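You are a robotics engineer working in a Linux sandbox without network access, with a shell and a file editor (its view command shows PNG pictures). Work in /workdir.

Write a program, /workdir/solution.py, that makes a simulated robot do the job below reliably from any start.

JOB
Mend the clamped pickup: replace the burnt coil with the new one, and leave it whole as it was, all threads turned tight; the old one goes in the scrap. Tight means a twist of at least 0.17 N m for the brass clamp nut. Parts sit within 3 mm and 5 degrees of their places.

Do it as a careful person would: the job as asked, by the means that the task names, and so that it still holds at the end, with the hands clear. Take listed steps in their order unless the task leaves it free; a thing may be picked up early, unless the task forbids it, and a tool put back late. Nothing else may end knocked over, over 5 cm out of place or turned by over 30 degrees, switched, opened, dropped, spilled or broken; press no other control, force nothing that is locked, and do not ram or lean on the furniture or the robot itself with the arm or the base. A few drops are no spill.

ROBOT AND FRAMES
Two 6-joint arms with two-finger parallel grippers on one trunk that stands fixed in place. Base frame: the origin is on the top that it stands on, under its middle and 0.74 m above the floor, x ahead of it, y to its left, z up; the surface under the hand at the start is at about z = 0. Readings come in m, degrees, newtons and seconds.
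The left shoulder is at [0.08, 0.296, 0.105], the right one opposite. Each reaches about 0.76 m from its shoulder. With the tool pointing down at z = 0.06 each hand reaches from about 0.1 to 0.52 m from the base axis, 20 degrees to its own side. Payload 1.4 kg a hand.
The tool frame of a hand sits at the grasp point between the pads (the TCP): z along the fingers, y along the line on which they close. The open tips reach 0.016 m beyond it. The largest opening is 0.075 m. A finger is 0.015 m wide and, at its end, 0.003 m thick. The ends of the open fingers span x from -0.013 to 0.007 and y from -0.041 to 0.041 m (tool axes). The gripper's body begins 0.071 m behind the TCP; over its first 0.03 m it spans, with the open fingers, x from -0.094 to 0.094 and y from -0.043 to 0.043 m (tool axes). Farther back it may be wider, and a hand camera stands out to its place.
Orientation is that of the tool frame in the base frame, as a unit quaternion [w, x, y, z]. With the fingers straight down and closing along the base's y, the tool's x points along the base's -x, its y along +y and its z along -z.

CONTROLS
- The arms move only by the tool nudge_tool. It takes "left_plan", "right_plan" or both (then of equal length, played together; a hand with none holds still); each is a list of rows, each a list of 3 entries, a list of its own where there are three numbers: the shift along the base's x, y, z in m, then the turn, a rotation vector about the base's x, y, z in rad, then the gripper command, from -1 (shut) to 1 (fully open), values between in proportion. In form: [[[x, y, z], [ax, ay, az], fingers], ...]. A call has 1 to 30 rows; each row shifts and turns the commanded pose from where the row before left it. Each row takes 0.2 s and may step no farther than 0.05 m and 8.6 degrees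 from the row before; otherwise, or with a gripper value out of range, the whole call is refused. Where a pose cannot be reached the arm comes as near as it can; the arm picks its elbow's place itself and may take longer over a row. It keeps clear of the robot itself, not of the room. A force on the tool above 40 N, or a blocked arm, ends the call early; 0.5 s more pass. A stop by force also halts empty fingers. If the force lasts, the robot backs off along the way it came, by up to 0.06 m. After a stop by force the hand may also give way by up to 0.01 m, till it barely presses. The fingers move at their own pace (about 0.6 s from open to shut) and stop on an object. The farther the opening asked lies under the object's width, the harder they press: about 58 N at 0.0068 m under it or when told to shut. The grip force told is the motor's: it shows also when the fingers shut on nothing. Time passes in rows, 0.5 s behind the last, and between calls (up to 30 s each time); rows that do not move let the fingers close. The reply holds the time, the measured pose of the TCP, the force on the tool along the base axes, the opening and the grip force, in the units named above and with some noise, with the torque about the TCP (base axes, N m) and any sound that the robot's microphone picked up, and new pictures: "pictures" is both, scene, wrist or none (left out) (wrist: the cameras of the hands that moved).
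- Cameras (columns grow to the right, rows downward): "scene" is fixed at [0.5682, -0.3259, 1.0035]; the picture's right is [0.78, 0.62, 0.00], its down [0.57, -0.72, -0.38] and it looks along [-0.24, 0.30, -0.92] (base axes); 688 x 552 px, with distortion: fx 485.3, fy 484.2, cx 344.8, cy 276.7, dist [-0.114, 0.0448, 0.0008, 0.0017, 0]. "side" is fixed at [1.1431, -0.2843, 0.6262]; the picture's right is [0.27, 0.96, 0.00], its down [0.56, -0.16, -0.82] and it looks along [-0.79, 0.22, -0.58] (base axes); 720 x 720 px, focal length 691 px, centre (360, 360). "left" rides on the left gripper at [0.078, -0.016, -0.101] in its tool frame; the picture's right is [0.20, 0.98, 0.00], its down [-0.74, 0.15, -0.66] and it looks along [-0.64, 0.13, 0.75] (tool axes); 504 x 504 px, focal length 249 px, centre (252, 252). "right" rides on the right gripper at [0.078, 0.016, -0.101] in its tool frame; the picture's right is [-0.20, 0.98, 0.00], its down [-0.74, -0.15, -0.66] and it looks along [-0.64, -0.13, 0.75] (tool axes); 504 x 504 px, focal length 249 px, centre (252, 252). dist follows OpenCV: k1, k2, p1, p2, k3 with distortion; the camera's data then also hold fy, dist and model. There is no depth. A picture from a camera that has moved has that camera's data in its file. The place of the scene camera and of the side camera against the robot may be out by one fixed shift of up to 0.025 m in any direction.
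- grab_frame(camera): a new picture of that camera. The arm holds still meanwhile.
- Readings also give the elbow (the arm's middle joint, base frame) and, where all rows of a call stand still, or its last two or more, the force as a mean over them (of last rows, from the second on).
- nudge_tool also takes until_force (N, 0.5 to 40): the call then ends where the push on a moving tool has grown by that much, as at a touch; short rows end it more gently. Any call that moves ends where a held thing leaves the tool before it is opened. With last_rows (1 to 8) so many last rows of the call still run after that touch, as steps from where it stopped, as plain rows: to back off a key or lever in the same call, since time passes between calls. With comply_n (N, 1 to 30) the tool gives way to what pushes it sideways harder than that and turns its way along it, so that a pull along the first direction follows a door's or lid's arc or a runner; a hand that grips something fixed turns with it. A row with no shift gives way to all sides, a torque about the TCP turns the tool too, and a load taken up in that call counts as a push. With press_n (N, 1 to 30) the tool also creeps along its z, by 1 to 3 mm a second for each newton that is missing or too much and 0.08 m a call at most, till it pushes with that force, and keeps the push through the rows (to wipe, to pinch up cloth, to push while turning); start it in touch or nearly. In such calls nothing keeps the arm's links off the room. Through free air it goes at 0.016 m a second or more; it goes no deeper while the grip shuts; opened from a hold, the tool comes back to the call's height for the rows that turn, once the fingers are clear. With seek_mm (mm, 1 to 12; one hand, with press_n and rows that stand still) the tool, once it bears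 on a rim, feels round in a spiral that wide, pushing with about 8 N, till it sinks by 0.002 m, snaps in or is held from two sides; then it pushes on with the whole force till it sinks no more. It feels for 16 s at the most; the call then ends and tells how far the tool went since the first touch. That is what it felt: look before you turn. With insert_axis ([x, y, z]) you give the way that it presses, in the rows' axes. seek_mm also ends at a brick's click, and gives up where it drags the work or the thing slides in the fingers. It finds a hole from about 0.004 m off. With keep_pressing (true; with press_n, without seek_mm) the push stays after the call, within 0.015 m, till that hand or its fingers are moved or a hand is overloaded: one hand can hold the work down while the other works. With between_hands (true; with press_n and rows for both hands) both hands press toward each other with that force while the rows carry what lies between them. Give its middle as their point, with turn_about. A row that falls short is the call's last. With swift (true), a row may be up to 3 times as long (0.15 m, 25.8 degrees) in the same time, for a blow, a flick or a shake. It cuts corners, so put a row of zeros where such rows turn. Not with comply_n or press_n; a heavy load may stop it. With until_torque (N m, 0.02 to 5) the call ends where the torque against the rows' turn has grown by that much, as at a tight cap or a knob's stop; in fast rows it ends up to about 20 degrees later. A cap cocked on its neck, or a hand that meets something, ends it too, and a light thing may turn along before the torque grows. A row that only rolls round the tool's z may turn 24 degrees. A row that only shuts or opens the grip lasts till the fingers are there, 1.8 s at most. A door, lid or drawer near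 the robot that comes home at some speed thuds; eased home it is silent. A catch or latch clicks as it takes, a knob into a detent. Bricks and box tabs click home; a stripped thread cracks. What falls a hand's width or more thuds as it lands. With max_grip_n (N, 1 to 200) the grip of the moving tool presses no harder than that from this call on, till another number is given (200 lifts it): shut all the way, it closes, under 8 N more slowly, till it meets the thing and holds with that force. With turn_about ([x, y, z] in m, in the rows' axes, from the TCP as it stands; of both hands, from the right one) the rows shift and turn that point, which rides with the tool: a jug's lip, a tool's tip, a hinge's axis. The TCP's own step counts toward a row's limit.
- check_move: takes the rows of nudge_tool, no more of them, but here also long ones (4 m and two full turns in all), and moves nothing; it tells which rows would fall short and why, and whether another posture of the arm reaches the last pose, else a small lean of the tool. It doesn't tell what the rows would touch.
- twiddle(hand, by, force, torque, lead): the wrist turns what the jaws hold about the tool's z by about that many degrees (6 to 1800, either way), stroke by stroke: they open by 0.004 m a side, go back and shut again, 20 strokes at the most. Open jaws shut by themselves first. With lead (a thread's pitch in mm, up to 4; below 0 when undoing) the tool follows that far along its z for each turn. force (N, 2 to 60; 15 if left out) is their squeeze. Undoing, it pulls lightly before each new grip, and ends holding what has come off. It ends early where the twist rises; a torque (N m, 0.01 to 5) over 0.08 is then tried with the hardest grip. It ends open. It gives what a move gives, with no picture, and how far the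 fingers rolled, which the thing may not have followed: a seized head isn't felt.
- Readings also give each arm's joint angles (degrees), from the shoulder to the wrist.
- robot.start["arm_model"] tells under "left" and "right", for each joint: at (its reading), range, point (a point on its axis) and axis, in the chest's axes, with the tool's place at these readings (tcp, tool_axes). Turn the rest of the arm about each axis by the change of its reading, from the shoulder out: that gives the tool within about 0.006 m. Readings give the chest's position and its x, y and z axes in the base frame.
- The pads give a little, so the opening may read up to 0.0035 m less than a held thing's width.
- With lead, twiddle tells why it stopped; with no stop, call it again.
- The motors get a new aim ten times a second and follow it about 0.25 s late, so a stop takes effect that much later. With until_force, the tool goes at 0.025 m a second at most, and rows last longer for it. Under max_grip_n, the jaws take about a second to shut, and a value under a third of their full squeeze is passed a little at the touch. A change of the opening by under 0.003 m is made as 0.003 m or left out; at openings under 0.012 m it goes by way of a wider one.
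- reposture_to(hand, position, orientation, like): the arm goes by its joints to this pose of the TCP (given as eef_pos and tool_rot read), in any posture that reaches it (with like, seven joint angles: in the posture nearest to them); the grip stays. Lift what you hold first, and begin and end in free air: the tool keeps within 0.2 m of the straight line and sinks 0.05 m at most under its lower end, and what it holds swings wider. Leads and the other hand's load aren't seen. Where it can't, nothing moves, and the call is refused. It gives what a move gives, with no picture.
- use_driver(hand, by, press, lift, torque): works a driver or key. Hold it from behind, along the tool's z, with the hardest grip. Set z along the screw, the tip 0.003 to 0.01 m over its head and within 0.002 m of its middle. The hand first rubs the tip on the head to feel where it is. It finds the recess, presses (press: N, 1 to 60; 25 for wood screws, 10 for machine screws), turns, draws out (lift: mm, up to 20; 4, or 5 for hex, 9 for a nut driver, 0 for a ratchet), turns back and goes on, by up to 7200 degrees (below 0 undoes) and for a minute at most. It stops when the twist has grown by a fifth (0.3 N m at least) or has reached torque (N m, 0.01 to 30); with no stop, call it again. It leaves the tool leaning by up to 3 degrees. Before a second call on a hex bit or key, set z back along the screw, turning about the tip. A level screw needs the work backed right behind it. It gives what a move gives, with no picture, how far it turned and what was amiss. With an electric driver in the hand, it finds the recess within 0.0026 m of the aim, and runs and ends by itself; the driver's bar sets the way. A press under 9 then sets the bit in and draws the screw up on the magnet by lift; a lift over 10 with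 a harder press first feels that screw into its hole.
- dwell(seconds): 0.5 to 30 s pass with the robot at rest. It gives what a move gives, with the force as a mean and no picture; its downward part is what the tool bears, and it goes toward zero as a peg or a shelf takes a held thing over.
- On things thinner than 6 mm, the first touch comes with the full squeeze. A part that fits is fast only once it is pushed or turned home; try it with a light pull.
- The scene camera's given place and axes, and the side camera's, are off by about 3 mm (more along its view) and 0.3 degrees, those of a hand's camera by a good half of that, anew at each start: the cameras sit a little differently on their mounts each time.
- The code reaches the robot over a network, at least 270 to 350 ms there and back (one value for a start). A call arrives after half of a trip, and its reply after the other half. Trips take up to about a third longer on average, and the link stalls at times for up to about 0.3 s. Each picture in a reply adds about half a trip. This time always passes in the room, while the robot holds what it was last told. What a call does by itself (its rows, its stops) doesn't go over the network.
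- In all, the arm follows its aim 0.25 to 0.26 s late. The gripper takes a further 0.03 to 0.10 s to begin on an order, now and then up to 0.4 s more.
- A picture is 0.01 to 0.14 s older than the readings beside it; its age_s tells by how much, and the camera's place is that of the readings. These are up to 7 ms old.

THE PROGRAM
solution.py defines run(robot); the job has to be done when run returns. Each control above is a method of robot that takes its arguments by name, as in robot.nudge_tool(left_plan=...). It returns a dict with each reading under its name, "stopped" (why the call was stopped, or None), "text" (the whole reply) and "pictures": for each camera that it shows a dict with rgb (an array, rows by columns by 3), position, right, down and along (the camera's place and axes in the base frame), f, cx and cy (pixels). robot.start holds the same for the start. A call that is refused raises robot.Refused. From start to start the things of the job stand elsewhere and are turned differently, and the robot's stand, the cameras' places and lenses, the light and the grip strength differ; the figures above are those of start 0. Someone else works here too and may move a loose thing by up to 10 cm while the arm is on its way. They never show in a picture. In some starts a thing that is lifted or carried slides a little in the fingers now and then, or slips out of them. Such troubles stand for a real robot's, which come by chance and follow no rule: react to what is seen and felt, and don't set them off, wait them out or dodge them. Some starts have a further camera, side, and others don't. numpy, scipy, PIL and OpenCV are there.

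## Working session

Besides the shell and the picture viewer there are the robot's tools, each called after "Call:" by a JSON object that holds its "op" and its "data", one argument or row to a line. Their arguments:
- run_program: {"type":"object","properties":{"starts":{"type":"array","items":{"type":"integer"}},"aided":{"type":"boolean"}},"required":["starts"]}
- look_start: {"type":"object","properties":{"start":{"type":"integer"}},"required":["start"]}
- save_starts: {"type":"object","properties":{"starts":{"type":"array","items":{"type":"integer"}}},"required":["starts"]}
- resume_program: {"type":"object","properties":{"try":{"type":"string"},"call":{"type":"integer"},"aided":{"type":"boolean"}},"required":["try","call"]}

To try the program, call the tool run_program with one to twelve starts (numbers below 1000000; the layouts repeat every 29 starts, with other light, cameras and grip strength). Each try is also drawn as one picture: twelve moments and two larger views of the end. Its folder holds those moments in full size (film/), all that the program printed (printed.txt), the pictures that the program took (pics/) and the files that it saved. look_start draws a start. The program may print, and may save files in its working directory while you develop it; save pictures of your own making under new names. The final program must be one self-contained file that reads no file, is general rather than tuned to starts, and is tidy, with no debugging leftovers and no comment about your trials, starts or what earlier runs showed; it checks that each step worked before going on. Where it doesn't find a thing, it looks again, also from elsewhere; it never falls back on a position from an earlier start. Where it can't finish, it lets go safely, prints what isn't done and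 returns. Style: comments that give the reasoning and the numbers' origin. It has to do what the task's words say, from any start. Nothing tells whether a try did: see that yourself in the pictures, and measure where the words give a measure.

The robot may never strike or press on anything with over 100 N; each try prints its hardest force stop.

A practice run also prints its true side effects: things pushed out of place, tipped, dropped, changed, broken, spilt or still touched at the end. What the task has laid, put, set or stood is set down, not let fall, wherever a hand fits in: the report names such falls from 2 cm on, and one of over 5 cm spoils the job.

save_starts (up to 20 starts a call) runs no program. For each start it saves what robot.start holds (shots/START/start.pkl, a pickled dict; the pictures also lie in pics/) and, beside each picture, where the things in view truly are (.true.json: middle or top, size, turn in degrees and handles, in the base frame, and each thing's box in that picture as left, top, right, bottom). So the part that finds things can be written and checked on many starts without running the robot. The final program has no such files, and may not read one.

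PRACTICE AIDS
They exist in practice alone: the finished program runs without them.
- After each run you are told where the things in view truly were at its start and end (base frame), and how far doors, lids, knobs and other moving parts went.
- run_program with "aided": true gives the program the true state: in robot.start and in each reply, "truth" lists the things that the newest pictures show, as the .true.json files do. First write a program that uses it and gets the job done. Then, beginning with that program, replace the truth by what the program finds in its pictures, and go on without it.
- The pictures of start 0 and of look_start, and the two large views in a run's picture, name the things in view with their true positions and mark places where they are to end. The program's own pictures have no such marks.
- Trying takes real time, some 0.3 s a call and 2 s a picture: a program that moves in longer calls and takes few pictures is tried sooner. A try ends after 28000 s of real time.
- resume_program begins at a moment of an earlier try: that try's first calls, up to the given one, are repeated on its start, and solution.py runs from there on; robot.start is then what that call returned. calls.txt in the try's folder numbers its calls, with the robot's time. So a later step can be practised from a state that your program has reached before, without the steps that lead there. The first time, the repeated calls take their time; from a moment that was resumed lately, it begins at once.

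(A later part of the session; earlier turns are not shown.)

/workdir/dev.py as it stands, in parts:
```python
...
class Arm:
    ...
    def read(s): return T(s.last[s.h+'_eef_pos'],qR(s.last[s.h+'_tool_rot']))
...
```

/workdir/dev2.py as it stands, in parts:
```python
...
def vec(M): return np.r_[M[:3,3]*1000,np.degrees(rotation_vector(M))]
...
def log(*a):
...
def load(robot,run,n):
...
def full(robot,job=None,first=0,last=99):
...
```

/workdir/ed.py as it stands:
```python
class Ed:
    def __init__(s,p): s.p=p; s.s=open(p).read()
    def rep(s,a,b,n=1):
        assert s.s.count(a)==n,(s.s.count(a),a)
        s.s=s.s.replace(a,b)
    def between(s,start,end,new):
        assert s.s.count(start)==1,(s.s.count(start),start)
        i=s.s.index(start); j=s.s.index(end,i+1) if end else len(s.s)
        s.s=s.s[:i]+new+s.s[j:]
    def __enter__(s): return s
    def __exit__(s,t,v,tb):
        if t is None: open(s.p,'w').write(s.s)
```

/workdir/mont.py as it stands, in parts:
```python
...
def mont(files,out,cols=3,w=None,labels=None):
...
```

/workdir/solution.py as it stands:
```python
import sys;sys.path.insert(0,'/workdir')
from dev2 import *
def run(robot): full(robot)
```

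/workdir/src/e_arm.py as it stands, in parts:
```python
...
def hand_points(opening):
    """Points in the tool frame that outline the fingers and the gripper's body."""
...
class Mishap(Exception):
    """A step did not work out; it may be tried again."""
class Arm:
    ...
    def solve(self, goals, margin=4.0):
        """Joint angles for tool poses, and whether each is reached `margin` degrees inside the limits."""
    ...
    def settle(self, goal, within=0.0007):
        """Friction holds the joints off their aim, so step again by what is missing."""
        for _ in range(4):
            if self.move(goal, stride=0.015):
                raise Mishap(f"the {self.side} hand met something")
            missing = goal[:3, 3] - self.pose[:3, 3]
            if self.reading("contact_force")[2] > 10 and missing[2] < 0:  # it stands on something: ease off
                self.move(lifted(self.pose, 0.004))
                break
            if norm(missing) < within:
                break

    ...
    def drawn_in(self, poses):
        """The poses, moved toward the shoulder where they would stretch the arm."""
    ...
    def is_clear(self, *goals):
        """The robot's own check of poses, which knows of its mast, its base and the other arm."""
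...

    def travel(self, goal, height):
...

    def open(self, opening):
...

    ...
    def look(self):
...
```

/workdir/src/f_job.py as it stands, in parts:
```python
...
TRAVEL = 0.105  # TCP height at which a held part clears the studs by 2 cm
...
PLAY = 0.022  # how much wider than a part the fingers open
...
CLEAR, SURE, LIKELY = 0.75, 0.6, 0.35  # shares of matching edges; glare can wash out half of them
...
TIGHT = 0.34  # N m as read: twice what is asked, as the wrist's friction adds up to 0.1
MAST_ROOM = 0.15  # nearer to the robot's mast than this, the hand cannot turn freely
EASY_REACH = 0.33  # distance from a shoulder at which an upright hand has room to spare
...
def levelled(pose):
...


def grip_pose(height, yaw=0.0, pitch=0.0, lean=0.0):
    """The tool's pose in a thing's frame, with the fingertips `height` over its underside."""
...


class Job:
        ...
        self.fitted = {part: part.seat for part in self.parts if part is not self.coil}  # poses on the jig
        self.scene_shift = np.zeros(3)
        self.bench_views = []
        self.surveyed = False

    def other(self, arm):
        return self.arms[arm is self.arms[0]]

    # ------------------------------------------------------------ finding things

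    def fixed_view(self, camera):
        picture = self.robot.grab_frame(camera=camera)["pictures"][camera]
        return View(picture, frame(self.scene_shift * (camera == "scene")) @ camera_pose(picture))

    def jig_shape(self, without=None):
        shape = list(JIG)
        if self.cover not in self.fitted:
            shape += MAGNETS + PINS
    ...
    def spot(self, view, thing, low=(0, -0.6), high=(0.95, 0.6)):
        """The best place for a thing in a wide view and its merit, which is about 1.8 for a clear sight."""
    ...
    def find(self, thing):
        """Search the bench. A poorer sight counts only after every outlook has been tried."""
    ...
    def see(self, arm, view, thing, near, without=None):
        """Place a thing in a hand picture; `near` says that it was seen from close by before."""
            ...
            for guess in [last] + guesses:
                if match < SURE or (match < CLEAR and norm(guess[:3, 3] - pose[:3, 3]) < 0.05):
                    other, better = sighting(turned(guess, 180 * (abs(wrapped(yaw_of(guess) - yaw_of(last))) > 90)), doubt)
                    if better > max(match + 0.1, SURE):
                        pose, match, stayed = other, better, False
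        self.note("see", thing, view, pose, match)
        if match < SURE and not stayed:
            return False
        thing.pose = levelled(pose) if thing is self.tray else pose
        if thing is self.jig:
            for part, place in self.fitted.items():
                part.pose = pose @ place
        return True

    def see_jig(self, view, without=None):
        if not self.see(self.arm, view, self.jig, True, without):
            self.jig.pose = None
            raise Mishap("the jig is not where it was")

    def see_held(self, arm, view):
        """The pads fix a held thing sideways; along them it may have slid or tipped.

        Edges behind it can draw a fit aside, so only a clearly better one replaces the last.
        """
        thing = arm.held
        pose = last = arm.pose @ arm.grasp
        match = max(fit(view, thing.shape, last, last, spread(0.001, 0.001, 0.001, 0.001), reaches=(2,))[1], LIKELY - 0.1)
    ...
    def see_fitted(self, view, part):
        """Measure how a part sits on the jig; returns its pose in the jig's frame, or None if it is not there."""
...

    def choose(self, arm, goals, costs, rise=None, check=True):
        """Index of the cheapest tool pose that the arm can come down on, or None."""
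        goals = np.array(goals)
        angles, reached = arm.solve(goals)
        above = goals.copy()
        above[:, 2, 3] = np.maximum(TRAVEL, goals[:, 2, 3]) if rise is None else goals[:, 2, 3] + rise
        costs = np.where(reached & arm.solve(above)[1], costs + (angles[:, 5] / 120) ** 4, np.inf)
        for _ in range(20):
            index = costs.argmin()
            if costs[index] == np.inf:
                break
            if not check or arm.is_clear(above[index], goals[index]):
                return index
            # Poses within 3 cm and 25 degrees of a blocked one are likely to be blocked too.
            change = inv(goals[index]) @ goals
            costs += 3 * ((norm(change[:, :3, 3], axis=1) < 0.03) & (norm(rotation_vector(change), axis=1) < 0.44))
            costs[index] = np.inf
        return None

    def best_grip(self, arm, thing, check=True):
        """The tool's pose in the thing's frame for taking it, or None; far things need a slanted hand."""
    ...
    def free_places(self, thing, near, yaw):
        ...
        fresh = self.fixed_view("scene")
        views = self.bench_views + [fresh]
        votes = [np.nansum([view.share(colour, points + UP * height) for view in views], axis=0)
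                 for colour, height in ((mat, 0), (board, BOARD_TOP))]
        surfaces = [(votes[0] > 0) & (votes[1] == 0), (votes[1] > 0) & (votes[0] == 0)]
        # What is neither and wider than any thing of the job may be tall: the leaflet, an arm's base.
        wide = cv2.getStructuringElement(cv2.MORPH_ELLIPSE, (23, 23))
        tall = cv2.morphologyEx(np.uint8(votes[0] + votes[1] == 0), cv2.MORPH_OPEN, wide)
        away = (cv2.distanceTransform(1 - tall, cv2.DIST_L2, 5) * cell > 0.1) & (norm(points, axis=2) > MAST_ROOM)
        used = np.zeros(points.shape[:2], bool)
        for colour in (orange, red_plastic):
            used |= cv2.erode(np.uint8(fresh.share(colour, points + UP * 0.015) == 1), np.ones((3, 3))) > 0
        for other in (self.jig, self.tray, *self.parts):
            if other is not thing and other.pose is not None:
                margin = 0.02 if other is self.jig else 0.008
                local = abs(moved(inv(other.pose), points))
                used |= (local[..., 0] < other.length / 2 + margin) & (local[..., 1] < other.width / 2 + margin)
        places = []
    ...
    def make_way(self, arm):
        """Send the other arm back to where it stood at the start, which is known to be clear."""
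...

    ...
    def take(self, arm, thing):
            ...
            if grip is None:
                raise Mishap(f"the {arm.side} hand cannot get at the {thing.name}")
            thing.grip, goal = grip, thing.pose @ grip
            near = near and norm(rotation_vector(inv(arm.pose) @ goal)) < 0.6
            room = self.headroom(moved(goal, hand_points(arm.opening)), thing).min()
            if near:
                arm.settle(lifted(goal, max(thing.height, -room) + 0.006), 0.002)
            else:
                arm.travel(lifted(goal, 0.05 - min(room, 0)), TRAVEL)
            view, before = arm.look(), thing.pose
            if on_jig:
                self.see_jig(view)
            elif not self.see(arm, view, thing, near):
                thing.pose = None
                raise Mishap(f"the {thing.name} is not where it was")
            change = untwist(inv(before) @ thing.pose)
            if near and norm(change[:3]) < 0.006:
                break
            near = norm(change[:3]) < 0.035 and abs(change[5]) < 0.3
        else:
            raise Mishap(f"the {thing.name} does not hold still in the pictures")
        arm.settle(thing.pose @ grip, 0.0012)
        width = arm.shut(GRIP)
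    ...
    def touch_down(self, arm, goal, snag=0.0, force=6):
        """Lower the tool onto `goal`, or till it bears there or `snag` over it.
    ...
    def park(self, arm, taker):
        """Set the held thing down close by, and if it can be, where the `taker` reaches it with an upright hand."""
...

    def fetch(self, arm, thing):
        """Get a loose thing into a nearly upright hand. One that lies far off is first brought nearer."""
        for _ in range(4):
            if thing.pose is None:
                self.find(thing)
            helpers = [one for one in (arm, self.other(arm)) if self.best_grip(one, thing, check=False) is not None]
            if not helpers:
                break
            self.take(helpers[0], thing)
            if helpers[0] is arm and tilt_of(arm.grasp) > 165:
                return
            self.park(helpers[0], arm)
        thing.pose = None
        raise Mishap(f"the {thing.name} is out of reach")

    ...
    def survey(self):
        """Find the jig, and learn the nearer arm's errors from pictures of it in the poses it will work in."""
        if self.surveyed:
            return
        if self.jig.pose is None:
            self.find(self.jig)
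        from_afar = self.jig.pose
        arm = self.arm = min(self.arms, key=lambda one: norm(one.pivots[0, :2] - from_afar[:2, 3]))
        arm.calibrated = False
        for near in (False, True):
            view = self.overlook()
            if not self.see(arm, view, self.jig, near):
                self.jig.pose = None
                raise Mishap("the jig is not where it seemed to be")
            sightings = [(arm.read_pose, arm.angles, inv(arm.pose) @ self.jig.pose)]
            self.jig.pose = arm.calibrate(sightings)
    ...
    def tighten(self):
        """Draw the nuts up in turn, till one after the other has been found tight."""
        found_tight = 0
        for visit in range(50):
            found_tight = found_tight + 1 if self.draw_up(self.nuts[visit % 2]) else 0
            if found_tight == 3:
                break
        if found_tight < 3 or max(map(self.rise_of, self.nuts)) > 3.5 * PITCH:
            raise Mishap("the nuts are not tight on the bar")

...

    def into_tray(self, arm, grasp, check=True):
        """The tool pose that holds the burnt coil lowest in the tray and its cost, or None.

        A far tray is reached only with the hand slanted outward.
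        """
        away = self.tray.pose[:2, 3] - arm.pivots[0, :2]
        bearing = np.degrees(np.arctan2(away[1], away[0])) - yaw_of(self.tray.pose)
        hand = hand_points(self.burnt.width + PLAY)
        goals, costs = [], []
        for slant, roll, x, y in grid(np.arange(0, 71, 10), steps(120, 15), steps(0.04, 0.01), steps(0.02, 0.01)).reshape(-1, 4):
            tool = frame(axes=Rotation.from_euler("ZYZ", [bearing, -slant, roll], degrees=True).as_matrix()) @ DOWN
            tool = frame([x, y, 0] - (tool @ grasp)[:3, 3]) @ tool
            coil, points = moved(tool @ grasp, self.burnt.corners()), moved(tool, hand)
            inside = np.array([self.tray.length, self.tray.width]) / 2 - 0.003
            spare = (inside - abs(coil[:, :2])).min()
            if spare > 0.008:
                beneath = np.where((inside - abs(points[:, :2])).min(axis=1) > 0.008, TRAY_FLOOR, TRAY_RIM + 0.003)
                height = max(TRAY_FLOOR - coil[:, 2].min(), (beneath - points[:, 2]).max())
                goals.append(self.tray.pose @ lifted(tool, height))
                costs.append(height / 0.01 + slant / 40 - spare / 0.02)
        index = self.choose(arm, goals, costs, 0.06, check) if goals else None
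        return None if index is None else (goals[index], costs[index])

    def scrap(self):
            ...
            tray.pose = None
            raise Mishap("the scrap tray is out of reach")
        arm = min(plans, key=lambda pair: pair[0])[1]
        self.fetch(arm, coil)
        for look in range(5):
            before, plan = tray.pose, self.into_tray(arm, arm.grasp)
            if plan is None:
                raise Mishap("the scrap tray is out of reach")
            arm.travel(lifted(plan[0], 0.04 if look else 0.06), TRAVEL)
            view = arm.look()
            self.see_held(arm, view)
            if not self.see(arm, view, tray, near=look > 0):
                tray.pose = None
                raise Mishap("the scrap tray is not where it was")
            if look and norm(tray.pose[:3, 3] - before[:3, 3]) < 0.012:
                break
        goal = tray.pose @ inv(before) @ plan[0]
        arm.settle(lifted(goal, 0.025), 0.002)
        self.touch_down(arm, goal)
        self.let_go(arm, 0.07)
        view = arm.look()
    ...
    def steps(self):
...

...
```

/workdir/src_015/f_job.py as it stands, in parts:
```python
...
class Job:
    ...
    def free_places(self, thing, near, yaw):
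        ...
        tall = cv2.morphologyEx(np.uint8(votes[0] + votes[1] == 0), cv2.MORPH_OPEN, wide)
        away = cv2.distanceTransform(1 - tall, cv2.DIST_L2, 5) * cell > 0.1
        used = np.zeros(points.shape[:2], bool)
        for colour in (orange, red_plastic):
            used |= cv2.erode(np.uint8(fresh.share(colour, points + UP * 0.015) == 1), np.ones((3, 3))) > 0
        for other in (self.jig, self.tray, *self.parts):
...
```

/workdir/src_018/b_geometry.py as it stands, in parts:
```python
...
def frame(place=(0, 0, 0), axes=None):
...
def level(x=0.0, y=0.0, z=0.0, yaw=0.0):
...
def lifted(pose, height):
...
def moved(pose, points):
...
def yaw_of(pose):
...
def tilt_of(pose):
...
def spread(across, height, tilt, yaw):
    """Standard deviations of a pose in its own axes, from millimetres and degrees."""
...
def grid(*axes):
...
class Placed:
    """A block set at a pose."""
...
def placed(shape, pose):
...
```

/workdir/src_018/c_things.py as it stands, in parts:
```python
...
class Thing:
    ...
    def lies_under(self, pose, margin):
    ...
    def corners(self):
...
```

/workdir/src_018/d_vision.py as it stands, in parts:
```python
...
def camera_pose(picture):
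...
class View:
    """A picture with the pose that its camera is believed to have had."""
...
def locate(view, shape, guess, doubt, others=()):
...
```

```bash
cd /workdir; cat tv.py; python3 tv.py 022_start65 | cut -c1-900 | head -20; grep -E "fitted clamp nut|MISHAP" runs/022_start65/log.txt | tail -30 | cut -c1-150
```

```text
import re,sys
for run in sys.argv[1:]:
    print(run);out=''
    for l in open(f'runs/{run}/log.txt'):
        if 'draw_up' not in l: continue
        m=re.search(r'M=\[[^,]*,[^,]*, ([-0-9.]+)\] w=([0-9.]+) j7=([-0-9.]+)',l)
        if not m: continue
        z=round(float(m[1])*100);w=float(m[2])*1000
        if '] shut' in l: out+=f'\n w{w:.1f}:';j0=float(m[3])
        elif '] sweep' in l: out+=f' STOP@{abs(float(m[3])-j0):.0f}' if 'stopped' in l else f' {z}'
        elif '] twist' in l: out+=f'.{z}' if len(sys.argv)<3 else '.'
        elif '] open' in l: out+=f' /{abs(float(m[3])-j0):.0f}'
    print(re.sub(r'\n (w[0-9.]+: -?\d+ /\d+)(?=\n)',r' [\1]',out))
022_start65
 [w22.2: 4 /96] [w23.2: 7 /103] [w23.8: 7 /96] [w23.8: 1 /103] [w22.2: 7 /96] [w22.2: 4 /103]
 w23.8: STOP@81 9 25 16 10 5 -4 2 /97
 w23.8: STOP@74 9 16 17 19 21 19 11 3 -1 -1 13 21 /104
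 w23.8: STOP@1 15 25 18 26 30.26.22.18 23 27 17 0 5 -8 7 20 24 32.30.28.20 26 42.34.29.27 34.31.33.31 33.35.29.31 52.34.32.32 34.39.35.33 /58
 w23.8: STOP@1 23 26 21 24 10 7 -8 2 21 31.27.21.19 25 32.26.22.21 28 32.31.27.23 34.29.30.30 41.31.29.26 35.37.37.29 /49
 w23.6: STOP@13 16 42.37.34.32 /17
 w23.6: STOP@4 2 4 -3 6 23 40.40.31.32 /19
 w22.2: STOP@3 23 41.36.27.27 43.35.31.29 38.37.30.27 39.36.31.34 37.37.38.37 /19
 w23.6: STOP@14 20 43.45.36.35 /19
 w23.8: STOP@2 13 13 9 -4 4 26 43.41.40.37 /20
 w23.6: STOP@13 13 31.30.25.29 43.37.39.31 /20
 w23.6: STOP@16 19 48.44.40.34 /20
 w23.8: STOP@3 3 11 5 -5 5 21 40.42.39.34 /21
 w23.8: STOP@3 11 3 2 -6 16 37.28.33.31 51.43.43.34 /21
 w23.8: STOP@2 11 4 4 -5 13 29 45.44.38.37 /20
 w23.8: STOP@2 12 15 9 1 0 20 37.32.35.30 56.47.44.39 /24
 w23.6: STOP@3 -5 -2 7 16 18 23 32.34.34.31 46.46.40.39 /25
 w23.8: STOP@2 0 13 12 4 -7 10 26 46.45.41.37 /23
 w23.8: STOP@2 19 27 13 5 2 -5 17 35.32.29.25 50.43.43.45 /26
   [547] fitted clamp nut 0.90 at [ 139.8 -157.7   54.5] yaw 40.8 tilt 0.3 rel [-61.8   0.   55.1  -0.   -0.   -0. ]
   [556] fitted clamp nut 0.88 at [233.1 -78.   52.6] yaw 41.0 tilt 0.1 rel [61.8 -0.1 55.  -0.  -0.  -0. ]
   [565] fitted clamp nut 0.84 at [ 139.6 -157.6   53.6] yaw 40.9 tilt 0.1 rel [-62.   -0.1  54.7  -0.   -0.   -0. ]
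   [574] fitted clamp nut 0.93 at [233.8 -78.6  52.9] yaw 40.8 tilt 0.4 rel [61.8 -0.2 54.7  0.  -0.  -0. ]
   [583] fitted clamp nut 0.62 at [ 140.5 -159.2   55.6] yaw 41.3 tilt 0.0 rel [-61.7   0.2  56.2  -0.    0.    0. ]
   [599] fitted clamp nut 0.94 at [235.1 -79.3  55.7] yaw 41.3 tilt 0.3 rel [62.1  0.1 56.4  0.   0.1  0. ]
   [620] fitted clamp nut 0.93 at [ 141.7 -159.4   56.7] yaw 41.0 tilt 0.3 rel [-61.9   0.2  57.2  -0.   -0.    0. ]
   [672] fitted clamp nut 0.81 at [236.  -81.2  55.7] yaw 40.7 tilt 0.1 rel [62.3  0.1 56.6 -0.   0.   0. ]
   [716] fitted clamp nut 0.48 at [ 140.5 -159.8   56. ] yaw 40.9 tilt 0.1 rel [-61.8   0.1  56.6  -0.    0.   -0. ]
      MISHAP the nuts are not tight on the bar
   [731] fitted clamp nut 0.46 at [ 140.4 -159.8   55.2] yaw 40.9 tilt 0.1 rel [-61.8   0.1  56.1  -0.    0.    0. ]
   [749] fitted clamp nut 0.90 at [236.4 -80.9  55.7] yaw 40.6 tilt 0.1 rel [62.1  0.  56.7  0.   0.  -0. ]
   [779] fitted clamp nut 0.49 at [ 140.1 -159.7   55.7] yaw 40.9 tilt 0.2 rel [-61.7   0.1  56.4  -0.    0.1  -0. ]
      MISHAP the nuts are not tight on the bar
   [793] fitted clamp nut 0.46 at [ 140.6 -160.5   55.2] yaw 40.9 tilt 0.2 rel [-61.9   0.   56.1  -0.    0.    0. ]
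   [812] fitted clamp nut 0.91 at [236.2 -80.9  55.7] yaw 40.5 tilt 0.1 rel [61.9 -0.  56.9  0.   0.  -0. ]
   [831] fitted clamp nut 0.85 at [ 141.1 -159.2   55.8] yaw 40.8 tilt 0.2 rel [-61.9   0.1  56.3   0.   -0.    0. ]
      MISHAP the nuts are not tight on the bar
   [847] fitted clamp nut 0.85 at [ 140.7 -159.6   54.9] yaw 40.6 tilt 0.1 rel [-61.4   0.3  55.8  -0.    0.1  -0. ]
   [867] fitted clamp nut 0.81 at [235.9 -81.   55.4] yaw 40.5 tilt 0.2 rel [62.  -0.1 56.6  0.1 -0.  -0. ]
   [889] fitted clamp nut 0.96 at [ 141.2 -159.1   56.3] yaw 40.8 tilt 0.4 rel [-61.9   0.2  56.7  -0.1  -0.    0. ]
      MISHAP the nuts are not tight on the bar
   [911] fitted clamp nut 0.46 at [ 140.2 -160.2   55.1] yaw 40.9 tilt 0.1 rel [-61.9   0.   56.1  -0.    0.   -0. ]
   [935] fitted clamp nut 0.93 at [236.2 -81.3  55.8] yaw 40.5 tilt 0.1 rel [62.  -0.  56.9  0.1  0.  -0. ]
   [961] fitted clamp nut 0.41 at [ 139.2 -160.1   55. ] yaw 40.9 tilt 0.4 rel [-62.   -0.   55.4   0.    0.   -0. ]
      MISHAP the nuts are not tight on the bar
   [981] fitted clamp nut 0.36 at [ 140.1 -160.6   54.8] yaw 41.0 tilt 0.1 rel [-62.    0.   55.7  -0.    0.    0. ]
   [1005] fitted clamp nut 0.93 at [236.3 -81.2  55.9] yaw 40.3 tilt 0.1 rel [62.1 -0.  57.   0.1  0.  -0. ]
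   [1027] fitted clamp nut 0.95 at [ 140.8 -159.6   56. ] yaw 40.7 tilt 0.4 rel [-62.    0.2  56.4  -0.   -0.    0. ]
      MISHAP the nuts are not tight on the bar
```

```bash
cd /workdir; ls runs/022_start65/dbg | grep -E "^0(574|599|620|716)"; python3 - <<'E'
from mont import *
D='runs/022_start65/dbg/'
ims=[cv2.imread(D+f)[130:650,200:800] for f in ['0574_see_jig.jpg','0574_fitted_clampnut.jpg','0599_see_jig.jpg','0599_fitted_clampnut.jpg']]
mont(ims,'v/a.png',2,700)
E
grep -E "\[(574|599|620|716)\]|\[(573|598|619|715)\]" runs/022_start65/log.txt | cut -c1-170
cat > t9.py <<'E'
from dev2 import *
import json
class R:
    Refused=Exception
r=R();r.start=pickle.load(open('shots/1/start.pkl','rb'))
job=load(r,'022_start59',865);print(job.scene_shift*1000)
f=sorted(glob.glob('runs/022_start59/pics/*_scene.png'),key=lambda f:int(f.split('/')[-1].split('_')[0]))[-1]
p=json.load(open(f[:-4]+'.json'));p['rgb']=cv2.imread(f)[...,::-1]
v=View(p,frame(job.scene_shift)@camera_pose(p));pose,m=job.spot(v,job.tray);print(vec(pose),m);print(job.arms[0].offsets)
E
python3 t9.py
```

```text
0574_fitted_clampnut.jpg
0574_see_jig.jpg
0599_fitted_clampnut.jpg
0599_see_jig.jpg
0620_fitted_clampnut.jpg
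0620_see_jig.jpg
0716_fitted_clampnut.jpg
0716_see_jig.jpg
[573] travel<straddle<draw_up t=1310.9 r p=[239.  -62.7 102.4] F=[-0.6, -0.4, -0.8] M=[-0.02, 0.01, -0.04] w=0.0464 j7=-100.8 el=109.6
   [574] see jig 0.63 at [ 186.7 -118.5   -1.8] yaw 40.8 tilt 0.4
   [574] fitted clamp nut 0.93 at [233.8 -78.6  52.9] yaw 40.8 tilt 0.4 rel [61.8 -0.2 54.7  0.  -0.  -0. ]
[598] travel<straddle<draw_up t=1364.8 r p=[239.3 -64.1 102.7] F=[-0.9, -1.9, -0.5] M=[-0.03, 0.01, -0.04] w=0.0464 j7=-101.1 el=109.8
   [599] see jig 0.69 at [ 188.7 -120.5   -0.7] yaw 41.3 tilt 0.4
   [599] fitted clamp nut 0.94 at [235.1 -79.3  55.7] yaw 41.3 tilt 0.3 rel [62.1  0.1 56.4  0.   0.1  0. ]
[619] travel<straddle<draw_up t=1403.3 r p=[ 145.4 -146.6  103.9] F=[0.0, -0.9, 0.7] M=[0.01, 0.0, 0.01] w=0.0462 j7=-95.4 el=130.1
   [620] see jig 0.75 at [ 188.8 -119.2   -0.5] yaw 41.0 tilt 0.3
   [620] fitted clamp nut 0.93 at [ 141.7 -159.4   56.7] yaw 41.0 tilt 0.3 rel [-61.9   0.2  57.2  -0.   -0.    0. ]
[715] travel<straddle<draw_up t=1519.4 r p=[ 145.4 -146.7  102.7] F=[0.9, 1.5, 0.8] M=[-0.03, -0.04, -0.03] w=0.0462 j7=-94.4 el=130.3
   [716] see jig 0.74 at [ 187.3 -119.4   -0.6] yaw 40.9 tilt 0.1
   [716] fitted clamp nut 0.48 at [ 140.5 -159.8   56. ] yaw 40.9 tilt 0.1 rel [-61.8   0.1  56.6  -0.    0.   -0. ]
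[22.7  4.3 -0.6]
[805.4  62.6  -0.5  -0.2   0.5  18.8] 1.683195275744212
[ 0.   0.1  0.1 -2.5  1.8 -1.3]
```

View /workdir/v/a.png

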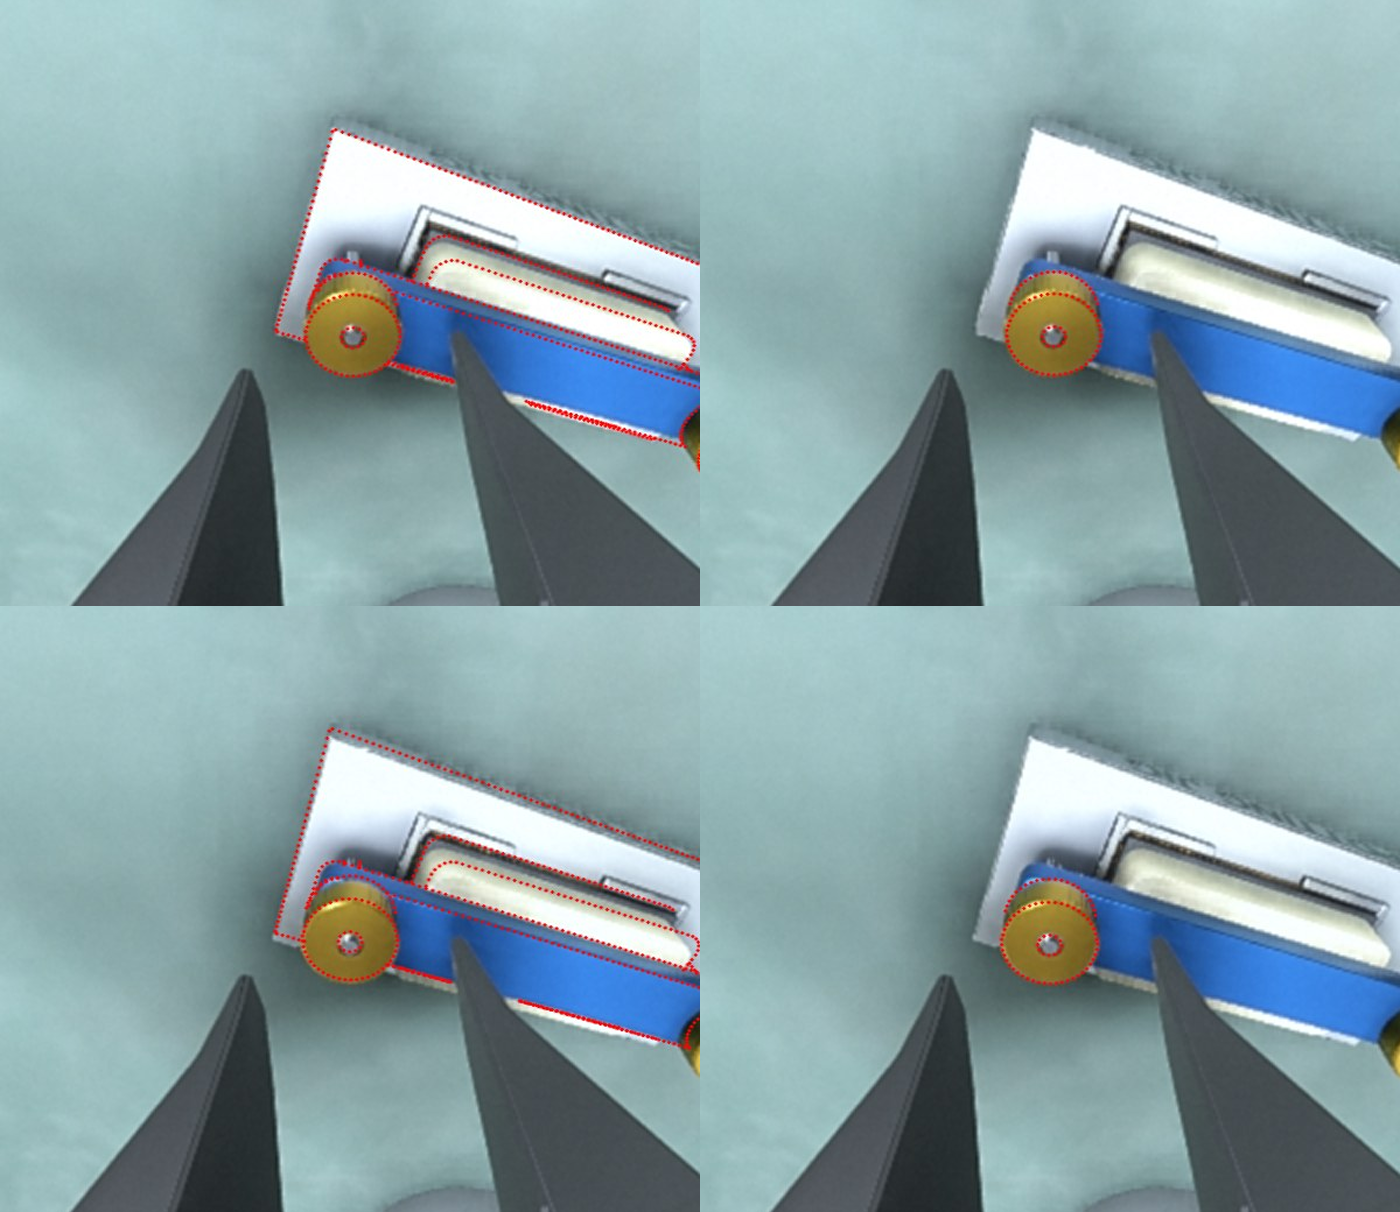

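```bash
cd /workdir; cat > rep.py <<'E'
"""Offline replay of recorded hand pictures."""
from dev2 import *
import json,re
import dev2
class R:
    Refused=Exception
    start=None
def picture(f):
    p=json.load(open(f[:-4]+'.json'));p['rgb']=cv2.imread(f)[...,::-1];return p
def pics(run):
    """call number -> picture file"""
    calls=[int(l.split()[0]) for l in open(f'runs/{run}/calls.txt') if 'grab_frame' in l]
    fs=sorted(glob.glob(f'runs/{run}/pics/*.png'),key=lambda f:int(f.split('/')[-1].split('_')[0]))
    fs=[f for f in fs if int(f.split('/')[-1].split('_')[0])>0]
    assert len(fs)==len(calls),(len(fs),len(calls))
    return dict(zip(calls,fs))
def states(run):
    return {int(l.split()[3]):int(l.split()[2]) for l in open(f'runs/{run}/log.txt') if l.startswith('=== state')}
def widths(run):
    w={};last={}
    for l in open(f'runs/{run}/log.txt'):
        m=re.match(r'\[(\d+)\] \S+ t=\S+ (.) .* w=([0-9.]+)',l)
        if m: w[int(m[1])]=float(m[3])
    return w
S0=pickle.load(open('/workdir/shots/0/start.pkl','rb'))
def mount0(side):
    r=R();r.start=S0;return Arm(r,side).mount
M0={s:mount0(s) for s in('left','right')}
def view_of(arm,f,width):
    p=picture(f);read=camera_pose(p)@inv(M0[arm.side]);o=arm.offsets;arm.offsets=np.zeros(6);l=arm.limits.copy();arm.limits[0,2]=16
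    a=arm.solve([read],-3)[0][0];arm.offsets=o;arm.limits=l;full=np.zeros(7);full[arm.moving]=a
    arm.reply={f'{arm.side}_eef_pos':read[:3,3],f'{arm.side}_tool_rot':np.roll(Rotation.from_matrix(read[:3,:3]).as_quat(),1),f'{arm.side}_joint angles':full,f'{arm.side}_gripper_width':width}
    class G:
        def grab_frame(s,camera): return {'pictures':{camera:p}}
    arm.robot=G();return arm.look()
Job.note=lambda *a:None
E
cat > t10.py <<'E'
from rep import *
import copy
def jig_only(job,view,part):
    others=[b for p in job.fitted if not p.round for b in placed(p.shape[:1],p.pose)]
    last=levelled(job.jig.pose);last[2,3]=0
    shape=JIG+[b for p,pl in job.fitted.items() if p.round and p is not part for b in placed(p.shape,pl)]
    return fit(view,JIG,job.jig.pose,last,spread(2.5,0.6,0.25,1.5),others+placed(part.shape,part.pose))
for run in sys.argv[1:]:
    st=states(run);P=pics(run);W=widths(run);job=load(R(),run,st[10]);A=[];B=[];Mm=[]
    for k,n in enumerate([n for n in P if n>st[10] and n<st.get(11,9999) and job.arm.side in P[n]][:20]):
        v=view_of(job.arm,P[n],W[max(m for m in W if m<n)])
        nut=min(job.nuts,key=lambda q:norm(moved(job.jig.pose,q.seat[:3,3])-job.arm.pose[:3,3]))
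        place=job.see_fitted(v,nut);A.append(np.nan if place is None else (place[2,3]-0.053)*1000)
        pose,m=jig_only(job,v,nut);Mm.append(m)
        p2,m2=locate(v,nut.shape,pose@job.fitted[nut],spread(0.4,2.5,0.4,0.1));B.append(((inv(pose)@p2)[2,3]-0.053)*1000)
    print(run,'\n all ',np.array(A),'\n only',np.array(B),'\n m   ',np.round(np.array(Mm)*10).astype(int))
E
time python3 t10.py 022_start65 022_start59 022_start87 022_start69 022_start73 022_start60 022_start62 022_start64
```

```text
022_start65 
 all  [2.6 2.2 2.2 1.8 1.9 1.4 3.2 3.3 4.1 3.5 4.2 3.8 3.4 3.6 3.1 3.7 3.2 2.9 3.6 3.7] 
 only [ 1.1  0.5  1.   0.1  0.5 -0.4  0.5 -0.3 -0.1 -0.3 -0.2  0.4 -0.6 -0.   0.  -0.5 -0.1  0.1 -0.7 -0. ] 
 m    [8 9 7 9 8 9 8 9 7 9 7 8 9 7 9 9 8 6 9 7]
022_start59 
 all  [ 0.7  0.7  0.6  0.6  0.1  0.2 -0.1 -0.6 -0.6 -0.3  0.   0.7  0.2  1.2  0.5  1.4 -0.   1. ] 
 only [ 2.5  1.4  2.1  1.2  1.1  0.4  1.3  0.2  0.8 -0.   0.3 -0.1  0.3  0.1 -0.2  0.  -0.4 -0.2] 
 m    [9 9 9 9 9 9 9 9 9 9 9 9 9 9 9 9 9 9]
022_start87 
 all  [ 1.2  1.   0.8  0.7  0.3  0.7 -0.   0.5 -0.4  0.4 -0.6  0.5 -0.8  0.3] 
 only [ 1.1  1.1  0.7  0.7  0.3  0.5 -0.   0.4 -0.3 -0.  -0.6 -0.5 -0.8 -0.4] 
 m    [ 9  9  9  9  9  9  9  9  9  9 10  9 10  9]
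022_start69 
 all  [-0.9  1.3 -1.4  1.3 -0.6  0.9  0.5  1.2  0.7  0.   0.2 -0.2 -0.1] 
 only [ 0.7  0.8  0.6  0.7 -0.2  0.2 -0.4  0.5 -0.1 -0.4 -0.2 -0.4 -0.7] 
 m    [9 9 9 9 8 9 8 9 9 9 9 9 8]
022_start73 
 all  [ 0.6  1.1  0.3  0.7  0.1  0.5 -0.2  0.3 -0.2 -0.2 -0.1 -0.8 -0.9 -0.9  1.1 -0.5] 
 only [ 0.8  0.7  0.8  0.7  0.5  0.3 -0.2  0.  -0.2 -0.6 -0.  -0.8 -0.4 -0.7 -0.6 -0.8] 
 m    [8 9 8 9 8 9 8 9 8 9 7 9 8 9 7 9]
022_start60 
 all  [ 1.5  0.9  1.1  0.7  0.8  0.2  0.7 -0.2  0.3  0.1 -0.1 -0.3 -0.1] 
 only [ 1.7  0.7  1.2  0.9  0.8  0.1  0.8 -0.3  0.3 -0.1 -0.1 -0.6 -0.2] 
 m    [10  9 10  9 10  9 10  9 10  9 10  9 10]
022_start62 
 all  [1.6 1.2 1.5 0.8 1.4 0.8 0.7 0.6 0.7 1.5 0.9 2.2 0.8] 
 only [ 0.9  1.   0.8  0.4  0.5  0.5  0.1 -0.3 -0.1  1.7  0.6  1.2  0.2] 
 m    [ 9  9  9  9  9  9 10  9  9  8  8  7  9]
022_start64 
 all  [1.6 1.3 1.6 0.9 0.9 0.9 0.9 0.7 1.  0.5 1.2] 
 only [ 1.6  0.8  1.6  0.3  1.1 -0.1  0.8 -0.7  0.9 -0.8  1. ] 
 m    [ 9  9 10  9  9  9 10  9  9  9 10]
real	0m29.751s
user	0m28.924s
sys	0m0.759s
```

```bash
cd /workdir; python3 - <<'E'
from ed import Ed
with Ed('src/e_arm.py') as e:
    e.rep('''hand met something")''','''hand was stopped short of its aim")''')
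with Ed('src/f_job.py') as e:
    e.rep('''MAST_ROOM = 0.15  # nearer to the robot's mast than this, the hand cannot turn freely''','''ELBOW_ROOM = 0.15  # nearer to the robot's mast or to an arm's base, a hand cannot turn freely''')
    e.rep('''        away = (cv2.distanceTransform(1 - tall, cv2.DIST_L2, 5) * cell > 0.1) & (norm(points, axis=2) > MAST_ROOM)
''','''        away = cv2.distanceTransform(1 - tall, cv2.DIST_L2, 5) * cell > 0.1
        for column in (np.zeros(2), *(arm.pivots[0, :2] for arm in self.arms)):
            away &= norm(points[..., :2] - column, axis=2) > ELBOW_ROOM
''')
    e.rep('''        thing.pose = levelled(pose) if thing is self.tray else pose
        if thing is self.jig:
            for part, place in self.fitted.items():
                part.pose = pose @ place
        return True
''','''        self.relocate(thing, levelled(pose) if thing is self.tray else pose)
        return True

    def relocate(self, thing, pose):
        thing.pose = pose
        if thing is self.jig:
            for part, place in self.fitted.items():
                part.pose = pose @ place
''')
    e.rep('''            raise Mishap("the jig is not where it was")

''','''            raise Mishap("the jig is not where it was")
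        if self.bar in self.fitted:  # the nuts drag the bar about, so the jig's own edges tell best where its studs are
            others = [Placed(part.shape[0], part.pose) for part in (*self.fitted, self.arm.held) if part]
            standing = level(*self.jig.pose[:2, 3], 0, yaw_of(self.jig.pose))
            pose, match = fit(view, JIG, self.jig.pose, standing, spread(2.5, 0.6, 0.25, 1.5), others)
            if match > SURE:
                self.relocate(self.jig, pose)

''')
    e.rep('''        for part, place in self.fitted.items():
            part.pose = self.jig.pose @ place
        shift =''','''        self.relocate(self.jig, self.jig.pose)
        shift =''')
    e.between('''    def choose(self''','''        for _ in range(20):''','''    def choose(self, arm, goals, costs, check=True):
        """Index of the cheapest tool pose that the arm can come down on, or None.

        A wrist rolled far round and an arm stretched far out add to the cost.
        """
        goals = np.array(goals)
        angles, reached = arm.solve(goals)
        costs = costs + (angles[:, 5] / 120) ** 4 + (np.maximum(0, 45 - angles[:, 2]) / 8) ** 2
        costs[~reached] = np.inf
''')
    e.rep('''            if not check or arm.is_clear(above[index], goals[index]):
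                return index
''','''            above = arm.drawn_in([lifted(goals[index], max(0, TRAVEL - goals[index][2, 3]))])
            if arm.solve(above, 0)[1].all() and (not check or arm.is_clear(*above, goals[index])):
                return index
''')
    e.between('''            helpers = [one for one in (arm, self.other(arm))''','''        thing.pose = None
        raise Mishap(f"the {thing.name} is out of reach")''','''            # The other arm helps only where the thing lies nearer to it and cannot be taken upright.
            grip = self.best_grip(arm, thing, check=False)
            helpers = [arm, self.other(arm)]
            if grip is None or tilt_of(grip) < 165:
                helpers.sort(key=lambda one: norm(one.pivots[0, :2] - thing.pose[:2, 3]))
            helper = next((one for one in helpers if self.gets_at(one, thing)), None)
            if helper is None:
                break
            self.take(helper, thing)
            if helper is arm and tilt_of(arm.grasp) > 165:
                return
            self.park(helper, arm)
''')
    e.rep('''    def fetch(self, arm, thing):''','''    def gets_at(self, arm, thing):
        if self.best_grip(arm, thing, check=False) is None:
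            return False
        self.make_way(arm)
        return self.best_grip(arm, thing) is not None

    def fetch(self, arm, thing):''')
    e.rep('''                arm.travel(lifted(goal, 0.05 - min(room, 0)), TRAVEL)''','''                arm.travel(*arm.drawn_in([lifted(goal, 0.05 - min(room, 0))]), TRAVEL)''')
    e.rep('''grid(np.arange(0, 71, 10), steps(120, 15), steps(0.04, 0.01), steps(0.02, 0.01))''','''grid(np.arange(0, 71, 10), steps(120, 15), steps(0.05, 0.01), steps(0.02, 0.01))''')
    e.rep('''self.choose(arm, goals, costs, 0.06, check)''','''self.choose(arm, goals, np.array(costs), check)''')
    e.rep('''            arm.travel(lifted(plan[0], 0.04 if look else 0.06), TRAVEL)''','''            arm.travel(*arm.drawn_in([lifted(plan[0], 0.04 if look else 0.06)]), TRAVEL)''')
    e.rep('''        arm.settle(lifted(goal, 0.025), 0.002)
        self.touch_down(arm, goal)''','''        arm.settle(*arm.drawn_in([lifted(goal, 0.025)]), 0.002)
        self.touch_down(arm, goal, force=9)  # friction shows more in a long arm''')
    e.rep('''max(map(self.rise_of, self.nuts)) > 3.5 * PITCH''','''max(map(self.rise_of, self.nuts)) > 4 * PITCH''')
E
cat > t8.py <<'E'
from rep import *
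job=load(R(),'022_start59',865);arm=job.arms[0]
for x,y,yaw in [(0.713,0.106,-20),(0.788,0.058,19),(0.805,0.063,19),(0.82,0.06,19),(0.82,0.07,3),(0.835,0.07,3),(0.85,0.07,3)]:
    job.tray.pose=level(x,y,0,yaw);t=time.time()
    p=job.into_tray(arm,inv(grip_pose(0.002)),check=False)
    if p:
        a=arm.solve([p[0],*arm.drawn_in([lifted(p[0],0.06)])],0)[0];c=p[0]@inv(grip_pose(0.002))
        print(x,y,f"cost {p[1]:.1f} slant {180-tilt_of(p[0]):.0f} elbow {a[:,2]} coil z {moved(c,job.burnt.corners())[:,2].min()*1000:.0f}/{(c[2,3])*1000:.0f} off {moved(inv(job.tray.pose),c[:3,3])[:2]*1000} {time.time()-t:.1f}s")
    else: print(x,y,None)
E
python3 t8.py
```

```text
0.713 0.106 cost 2.6 slant 40 elbow [42.2 34. ] coil z 12/22 off [-10.   0.] 0.6s
0.788 0.058 cost 6.8 slant 70 elbow [48.4 41.5] coil z 41/56 off [-20.   0.] 0.6s
0.805 0.063 cost 6.9 slant 70 elbow [37.3 40.2] coil z 41/56 off [-20.   0.] 0.6s
0.82 0.06 None
0.82 0.07 cost 6.9 slant 70 elbow [37.1 40. ] coil z 41/56 off [-30.  -0.] 0.6s
0.835 0.07 None
0.85 0.07 None
```

```bash
cd /workdir; python3 - <<'E'
from ed import Ed
with Ed('src/f_job.py') as e:
    e.between('''    def into_tray(self''','''        goal = tray.pose @ inv(before)''','''    def into_tray(self, arm, tray):
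        """The tool pose that holds the burnt coil lowest in a tray at that pose.

        A far tray is reached only with the hand slanted outward, over the near rim.
        """
        away = tray[:2, 3] - arm.pivots[0, :2]
        bearing = np.degrees(np.arctan2(away[1], away[0])) - yaw_of(tray)
        hand, inside = hand_points(self.burnt.width + PLAY), TRAY[0].size / 2 - 0.003
        shifts = grid(steps(0.05, 0.006), steps(0.03, 0.006), 0).reshape(-1, 1, 3)
        goals, costs = [], []
        for slant, roll in grid(np.arange(0, 81, 10), steps(120, 15)).reshape(-1, 2):
            tool = frame(axes=Rotation.from_euler("ZYZ", [bearing, -slant, roll], degrees=True).as_matrix()) @ DOWN
            tool = frame(-(tool @ arm.grasp)[:3, 3]) @ tool
            coil, points = moved(tool @ arm.grasp, self.burnt.corners()) + shifts, moved(tool, hand) + shifts
            spare = (inside - abs(coil[..., :2])).min(axis=(1, 2))
            beneath = np.where((inside - abs(points[..., :2])).min(axis=2) > 0.008, TRAY_FLOOR, TRAY_RIM + 0.003)
            heights = np.maximum(TRAY_FLOOR - coil[..., 2].min(), (beneath - points[..., 2]).max(axis=1))
            for index in np.flatnonzero(spare > 0.003):
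                goals.append(tray @ frame(shifts[index, 0] + UP * heights[index]) @ tool)
                costs.append(heights[index] / 0.01 + slant / 40 + 0.015 / spare[index])
        index = self.choose(arm, goals, np.array(costs))
        if index is None:
            self.tray.pose = None
            raise Mishap("the scrap tray is out of reach")
        return goals[index]

    def scrap(self):
        """Lay the burnt coil in the tray, and see that it is there."""
        coil, tray = self.burnt, self.tray
        if tray.pose is None:
            self.find(tray)
        if coil.pose is None:
            self.find(coil)
        if tray.lies_under(coil.pose, -coil.width / 2):
            return
        arm = self.nearer_arm(tray)
        self.fetch(arm, coil)
        for look in range(5):
            # The fixed cameras may put the tray beyond reach, so the first look is from 4 cm nearer.
            away = np.r_[tray.pose[:2, 3] - arm.pivots[0, :2], 0]
            before = tray.pose if look else frame(-0.04 * away / norm(away)) @ tray.pose
            goal = self.into_tray(arm, before)
            arm.travel(*arm.drawn_in([lifted(goal, 0.04 if look else 0.07)]), TRAVEL)
            view = arm.look()
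            self.see_held(arm, view)
            if not self.see(arm, view, tray, near=look > 0):
                tray.pose = None
                raise Mishap("the scrap tray is not where it was")
            if look and norm(tray.pose[:3, 3] - before[:3, 3]) < 0.012:
                break
''')
    e.rep('''        goal = tray.pose @ inv(before) @ plan[0]
''','''        goal = self.into_tray(arm, tray.pose)
''')
    e.rep('''        arm.settle(*arm.drawn_in([lifted(goal, 0.025)]), 0.002)''','''        arm.settle(*arm.drawn_in([lifted(goal, 0.025)]), 0.002)''')
    e.rep('''    # ------------------------------------------------------------ finding things
''','''    def nearer_arm(self, thing):
        return min(self.arms, key=lambda arm: norm(arm.pivots[0, :2] - thing.pose[:2, 3]))

    # ------------------------------------------------------------ finding things
''')
    e.rep('''min(self.arms, key=lambda one: norm(one.pivots[0, :2] - from_afar[:2, 3]))''','''self.nearer_arm(self.jig)''')
    e.rep('''            helpers = [arm, self.other(arm)]
            if grip is None or tilt_of(grip) < 165:
                helpers.sort(key=lambda one: norm(one.pivots[0, :2] - thing.pose[:2, 3]))
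            helper = next((one for one in helpers if self.gets_at(one, thing)), None)
''','''            first = arm if grip is not None and tilt_of(grip) > 165 else self.nearer_arm(thing)
            helper = next((one for one in (first, self.other(first)) if self.gets_at(one, thing)), None)
''')
E
cat > t8.py <<'E'
from rep import *
job=load(R(),'022_start59',865);arm=job.arms[0];arm.grasp=inv(grip_pose(0.002));Arm.is_clear=lambda *a:True
for x,y,yaw in [(0.713,0.106,-20),(0.735,0.104,24),(0.78,0.054,0),(0.788,0.058,19),(0.805,0.063,19),(0.82,0.06,19),(0.82,0.07,3),(0.835,0.07,3),(0.85,0.07,3),(0.4,0.3,20)]:
    T=level(x,y,0,yaw);t=time.time()
    try: p=job.into_tray(arm,T)
    except Mishap: print(x,y,None);continue
    a=arm.solve([p,*arm.drawn_in([lifted(p,0.06)])],0)[0];c=p@inv(grip_pose(0.002))
    print(x,y,f"slant {180-tilt_of(p):.0f} elbow {a[:,2]} roll {a[0,5]:.0f} coil z {moved(c,job.burnt.corners())[:,2].min()*1000:.0f}/{(c[2,3])*1000:.0f} off {moved(inv(T),c[:3,3])[:2]*1000} {time.time()-t:.1f}s")
E
python3 t8.py; python3 - <<'E'
from rep import *
for run,n in (('016_start1',851),('022_start59',865),('017_start0',None),('016_start0',None),('022_start87',None)):
    n=n or max(states(run).values());job=load(R(),run,n);print(run,job.arm.side,job.arm.offsets,job.scene_shift*1000)
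E
```

```text
0.713 0.106 slant 40 elbow [47.8 29.6] roll -85 coil z 16/26 off [-18.   0.] 1.0s
0.735 0.104 slant 50 elbow [44.4 39.1] roll 74 coil z 12/31 off [-12.  -6.] 1.0s
0.78 0.054 slant 60 elbow [44.3 29.8] roll -71 coil z 26/48 off [-36.   0.] 0.9s
0.788 0.058 slant 70 elbow [44.  35.9] roll -87 coil z 41/56 off [-18.  -6.] 1.0s
0.805 0.063 slant 70 elbow [40.6 31.2] roll 90 coil z 41/56 off [-24.  -0.] 0.9s
0.82 0.06 slant 80 elbow [38.6 33.2] roll 91 coil z 55/70 off [-24.  -0.] 1.0s
0.82 0.07 slant 70 elbow [42.7 34.2] roll 90 coil z 41/56 off [-36.   0.] 0.9s
0.835 0.07 slant 80 elbow [41.6 36.9] roll 91 coil z 55/70 off [-36.  -0.] 0.8s
0.85 0.07 None
0.4 0.3 slant 0 elbow [94.3 84.3] roll 15 coil z 4/4 off [ 0. -0.] 0.9s
016_start1 left [ 0.  -0.2  0.4 -2.5  1.7 -1.8] [14.4 -6.3 -0.4]
022_start59 left [ 0.   0.1  0.1 -2.5  1.8 -1.3] [22.7  4.3 -0.6]
017_start0 right [ 0.  -0.1  1.2  2.9  1.9 -2.1] [-8.8 -8.8 -0.5]
016_start0 right [-0.   0.1  1.2  3.   2.1 -1.8] [-8.5 -9.  -0.5]
022_start87 right [ 0.   0.3  1.1  3.   1.8 -2. ] [-2.2 -2.8 -0.2]
```

```bash
cd /workdir; python3 - <<'E'
from ed import Ed
with Ed('src/f_job.py') as e:
    e.rep('''        goal = self.into_tray(arm, tray.pose)
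        arm.settle(*arm.drawn_in([lifted(goal, 0.025)]), 0.002)
''','''        goal = tray.pose @ inv(before) @ goal
        above, goal = arm.drawn_in([lifted(goal, 0.025), goal])
        arm.settle(above, 0.002)
''')
    e.rep('''norm(tray.pose[:3, 3] - before[:3, 3]) < 0.012:''','''norm(tray.pose[:3, 3] - before[:3, 3]) < 0.008:''')
E
cat > stub_resume.py <<'E'
import sys;sys.path.insert(0,'/workdir')
from dev2 import *
import json
def run(robot):
    s=os.getcwd().split('start')[-1];run,n,first,*last=json.load(open('/workdir/resume.json'))[s]
    full(robot,load(robot,run,n),first,*last)
E
cp stub_resume.py solution.py; grep "=== state" runs/022_start65/log.txt | tail -1
echo '{"59":["022_start59",865,12],"60":["022_start60",786,12],"62":["022_start62",748,12],"65":["022_start65",526,11]}' > resume.json
```

```text
=== state 526 10 fitting the clamp nut
```

Call:
{"op": "resume_program", "data": {
  "try": "runs/022_start59",
  "call": 865
}}

```text
start 59: the program ran to its end; ended at 1865 s after 96 calls; force stops 0; side effects: none; picture: runs/023_start59/film.png
truly, at the start (base frame, m): potting jig middle [0.194, 0.048, 0.033], turned -51.0 degrees; magnet plate middle [0.194, 0.048, 0.028], turned -51.0 degrees; new coil middle [0.391, -0.051, 0.013], turned 60.0 degrees; cream pickup cover middle [0.194, 0.048, 0.034], turned -51.0 degrees; blue clamp bar middle [0.194, 0.048, 0.048], turned -51.0 degrees; brass clamp nut middle [0.155, 0.096, 0.059], turned -51.0 degrees; brass clamp nut middle [0.234, 0.0, 0.059], turned -51.0 degrees; scrap top [0.788, 0.058, 0.004], turned 19.0 degrees; pickup leaflet middle [0.366, 0.343, 0.133], turned -1.0 degrees; coil board middle [0.53, -0.005, 0.005], turned 0.0 degrees; scrap tray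 middle [0.788, 0.058, 0.013], turned 19.0 degrees
truly, at the end (base frame, m): potting jig middle [0.195, 0.05, 0.033], turned -52.0 degrees; magnet plate middle [0.195, 0.049, 0.028], turned -52.0 degrees; new coil middle [0.195, 0.05, 0.031], turned -52.0 degrees; cream pickup cover middle [0.195, 0.05, 0.034], turned -53.0 degrees; blue clamp bar middle [0.193, 0.05, 0.047], turned -52.0 degrees; brass clamp nut middle [0.157, 0.099, 0.058], turned -165.0 degrees; brass clamp nut middle [0.233, 0.001, 0.058], turned -100.0 degrees; burnt coil middle [0.347, 0.116, 0.007], turned -52.0 degrees; scrap top [0.788, 0.058, 0.004], turned 19.0 degrees; pickup leaflet middle [0.366, 0.343, 0.133], turned -1.0 degrees; coil board middle [0.534, -0.009, 0.005], turned 0.0 degrees
Trying again: the scrap tray is nowhere to be seen.
Trying again: the scrap tray is nowhere to be seen.
Trying again: the scrap tray is nowhere to be seen.
Trying again: the scrap tray is nowhere to be seen.
Trying again: the scrap tray is nowhere to be seen.
FAILED scrapping the burnt coil Mishap('the scrap tray is nowhere to be seen')
```

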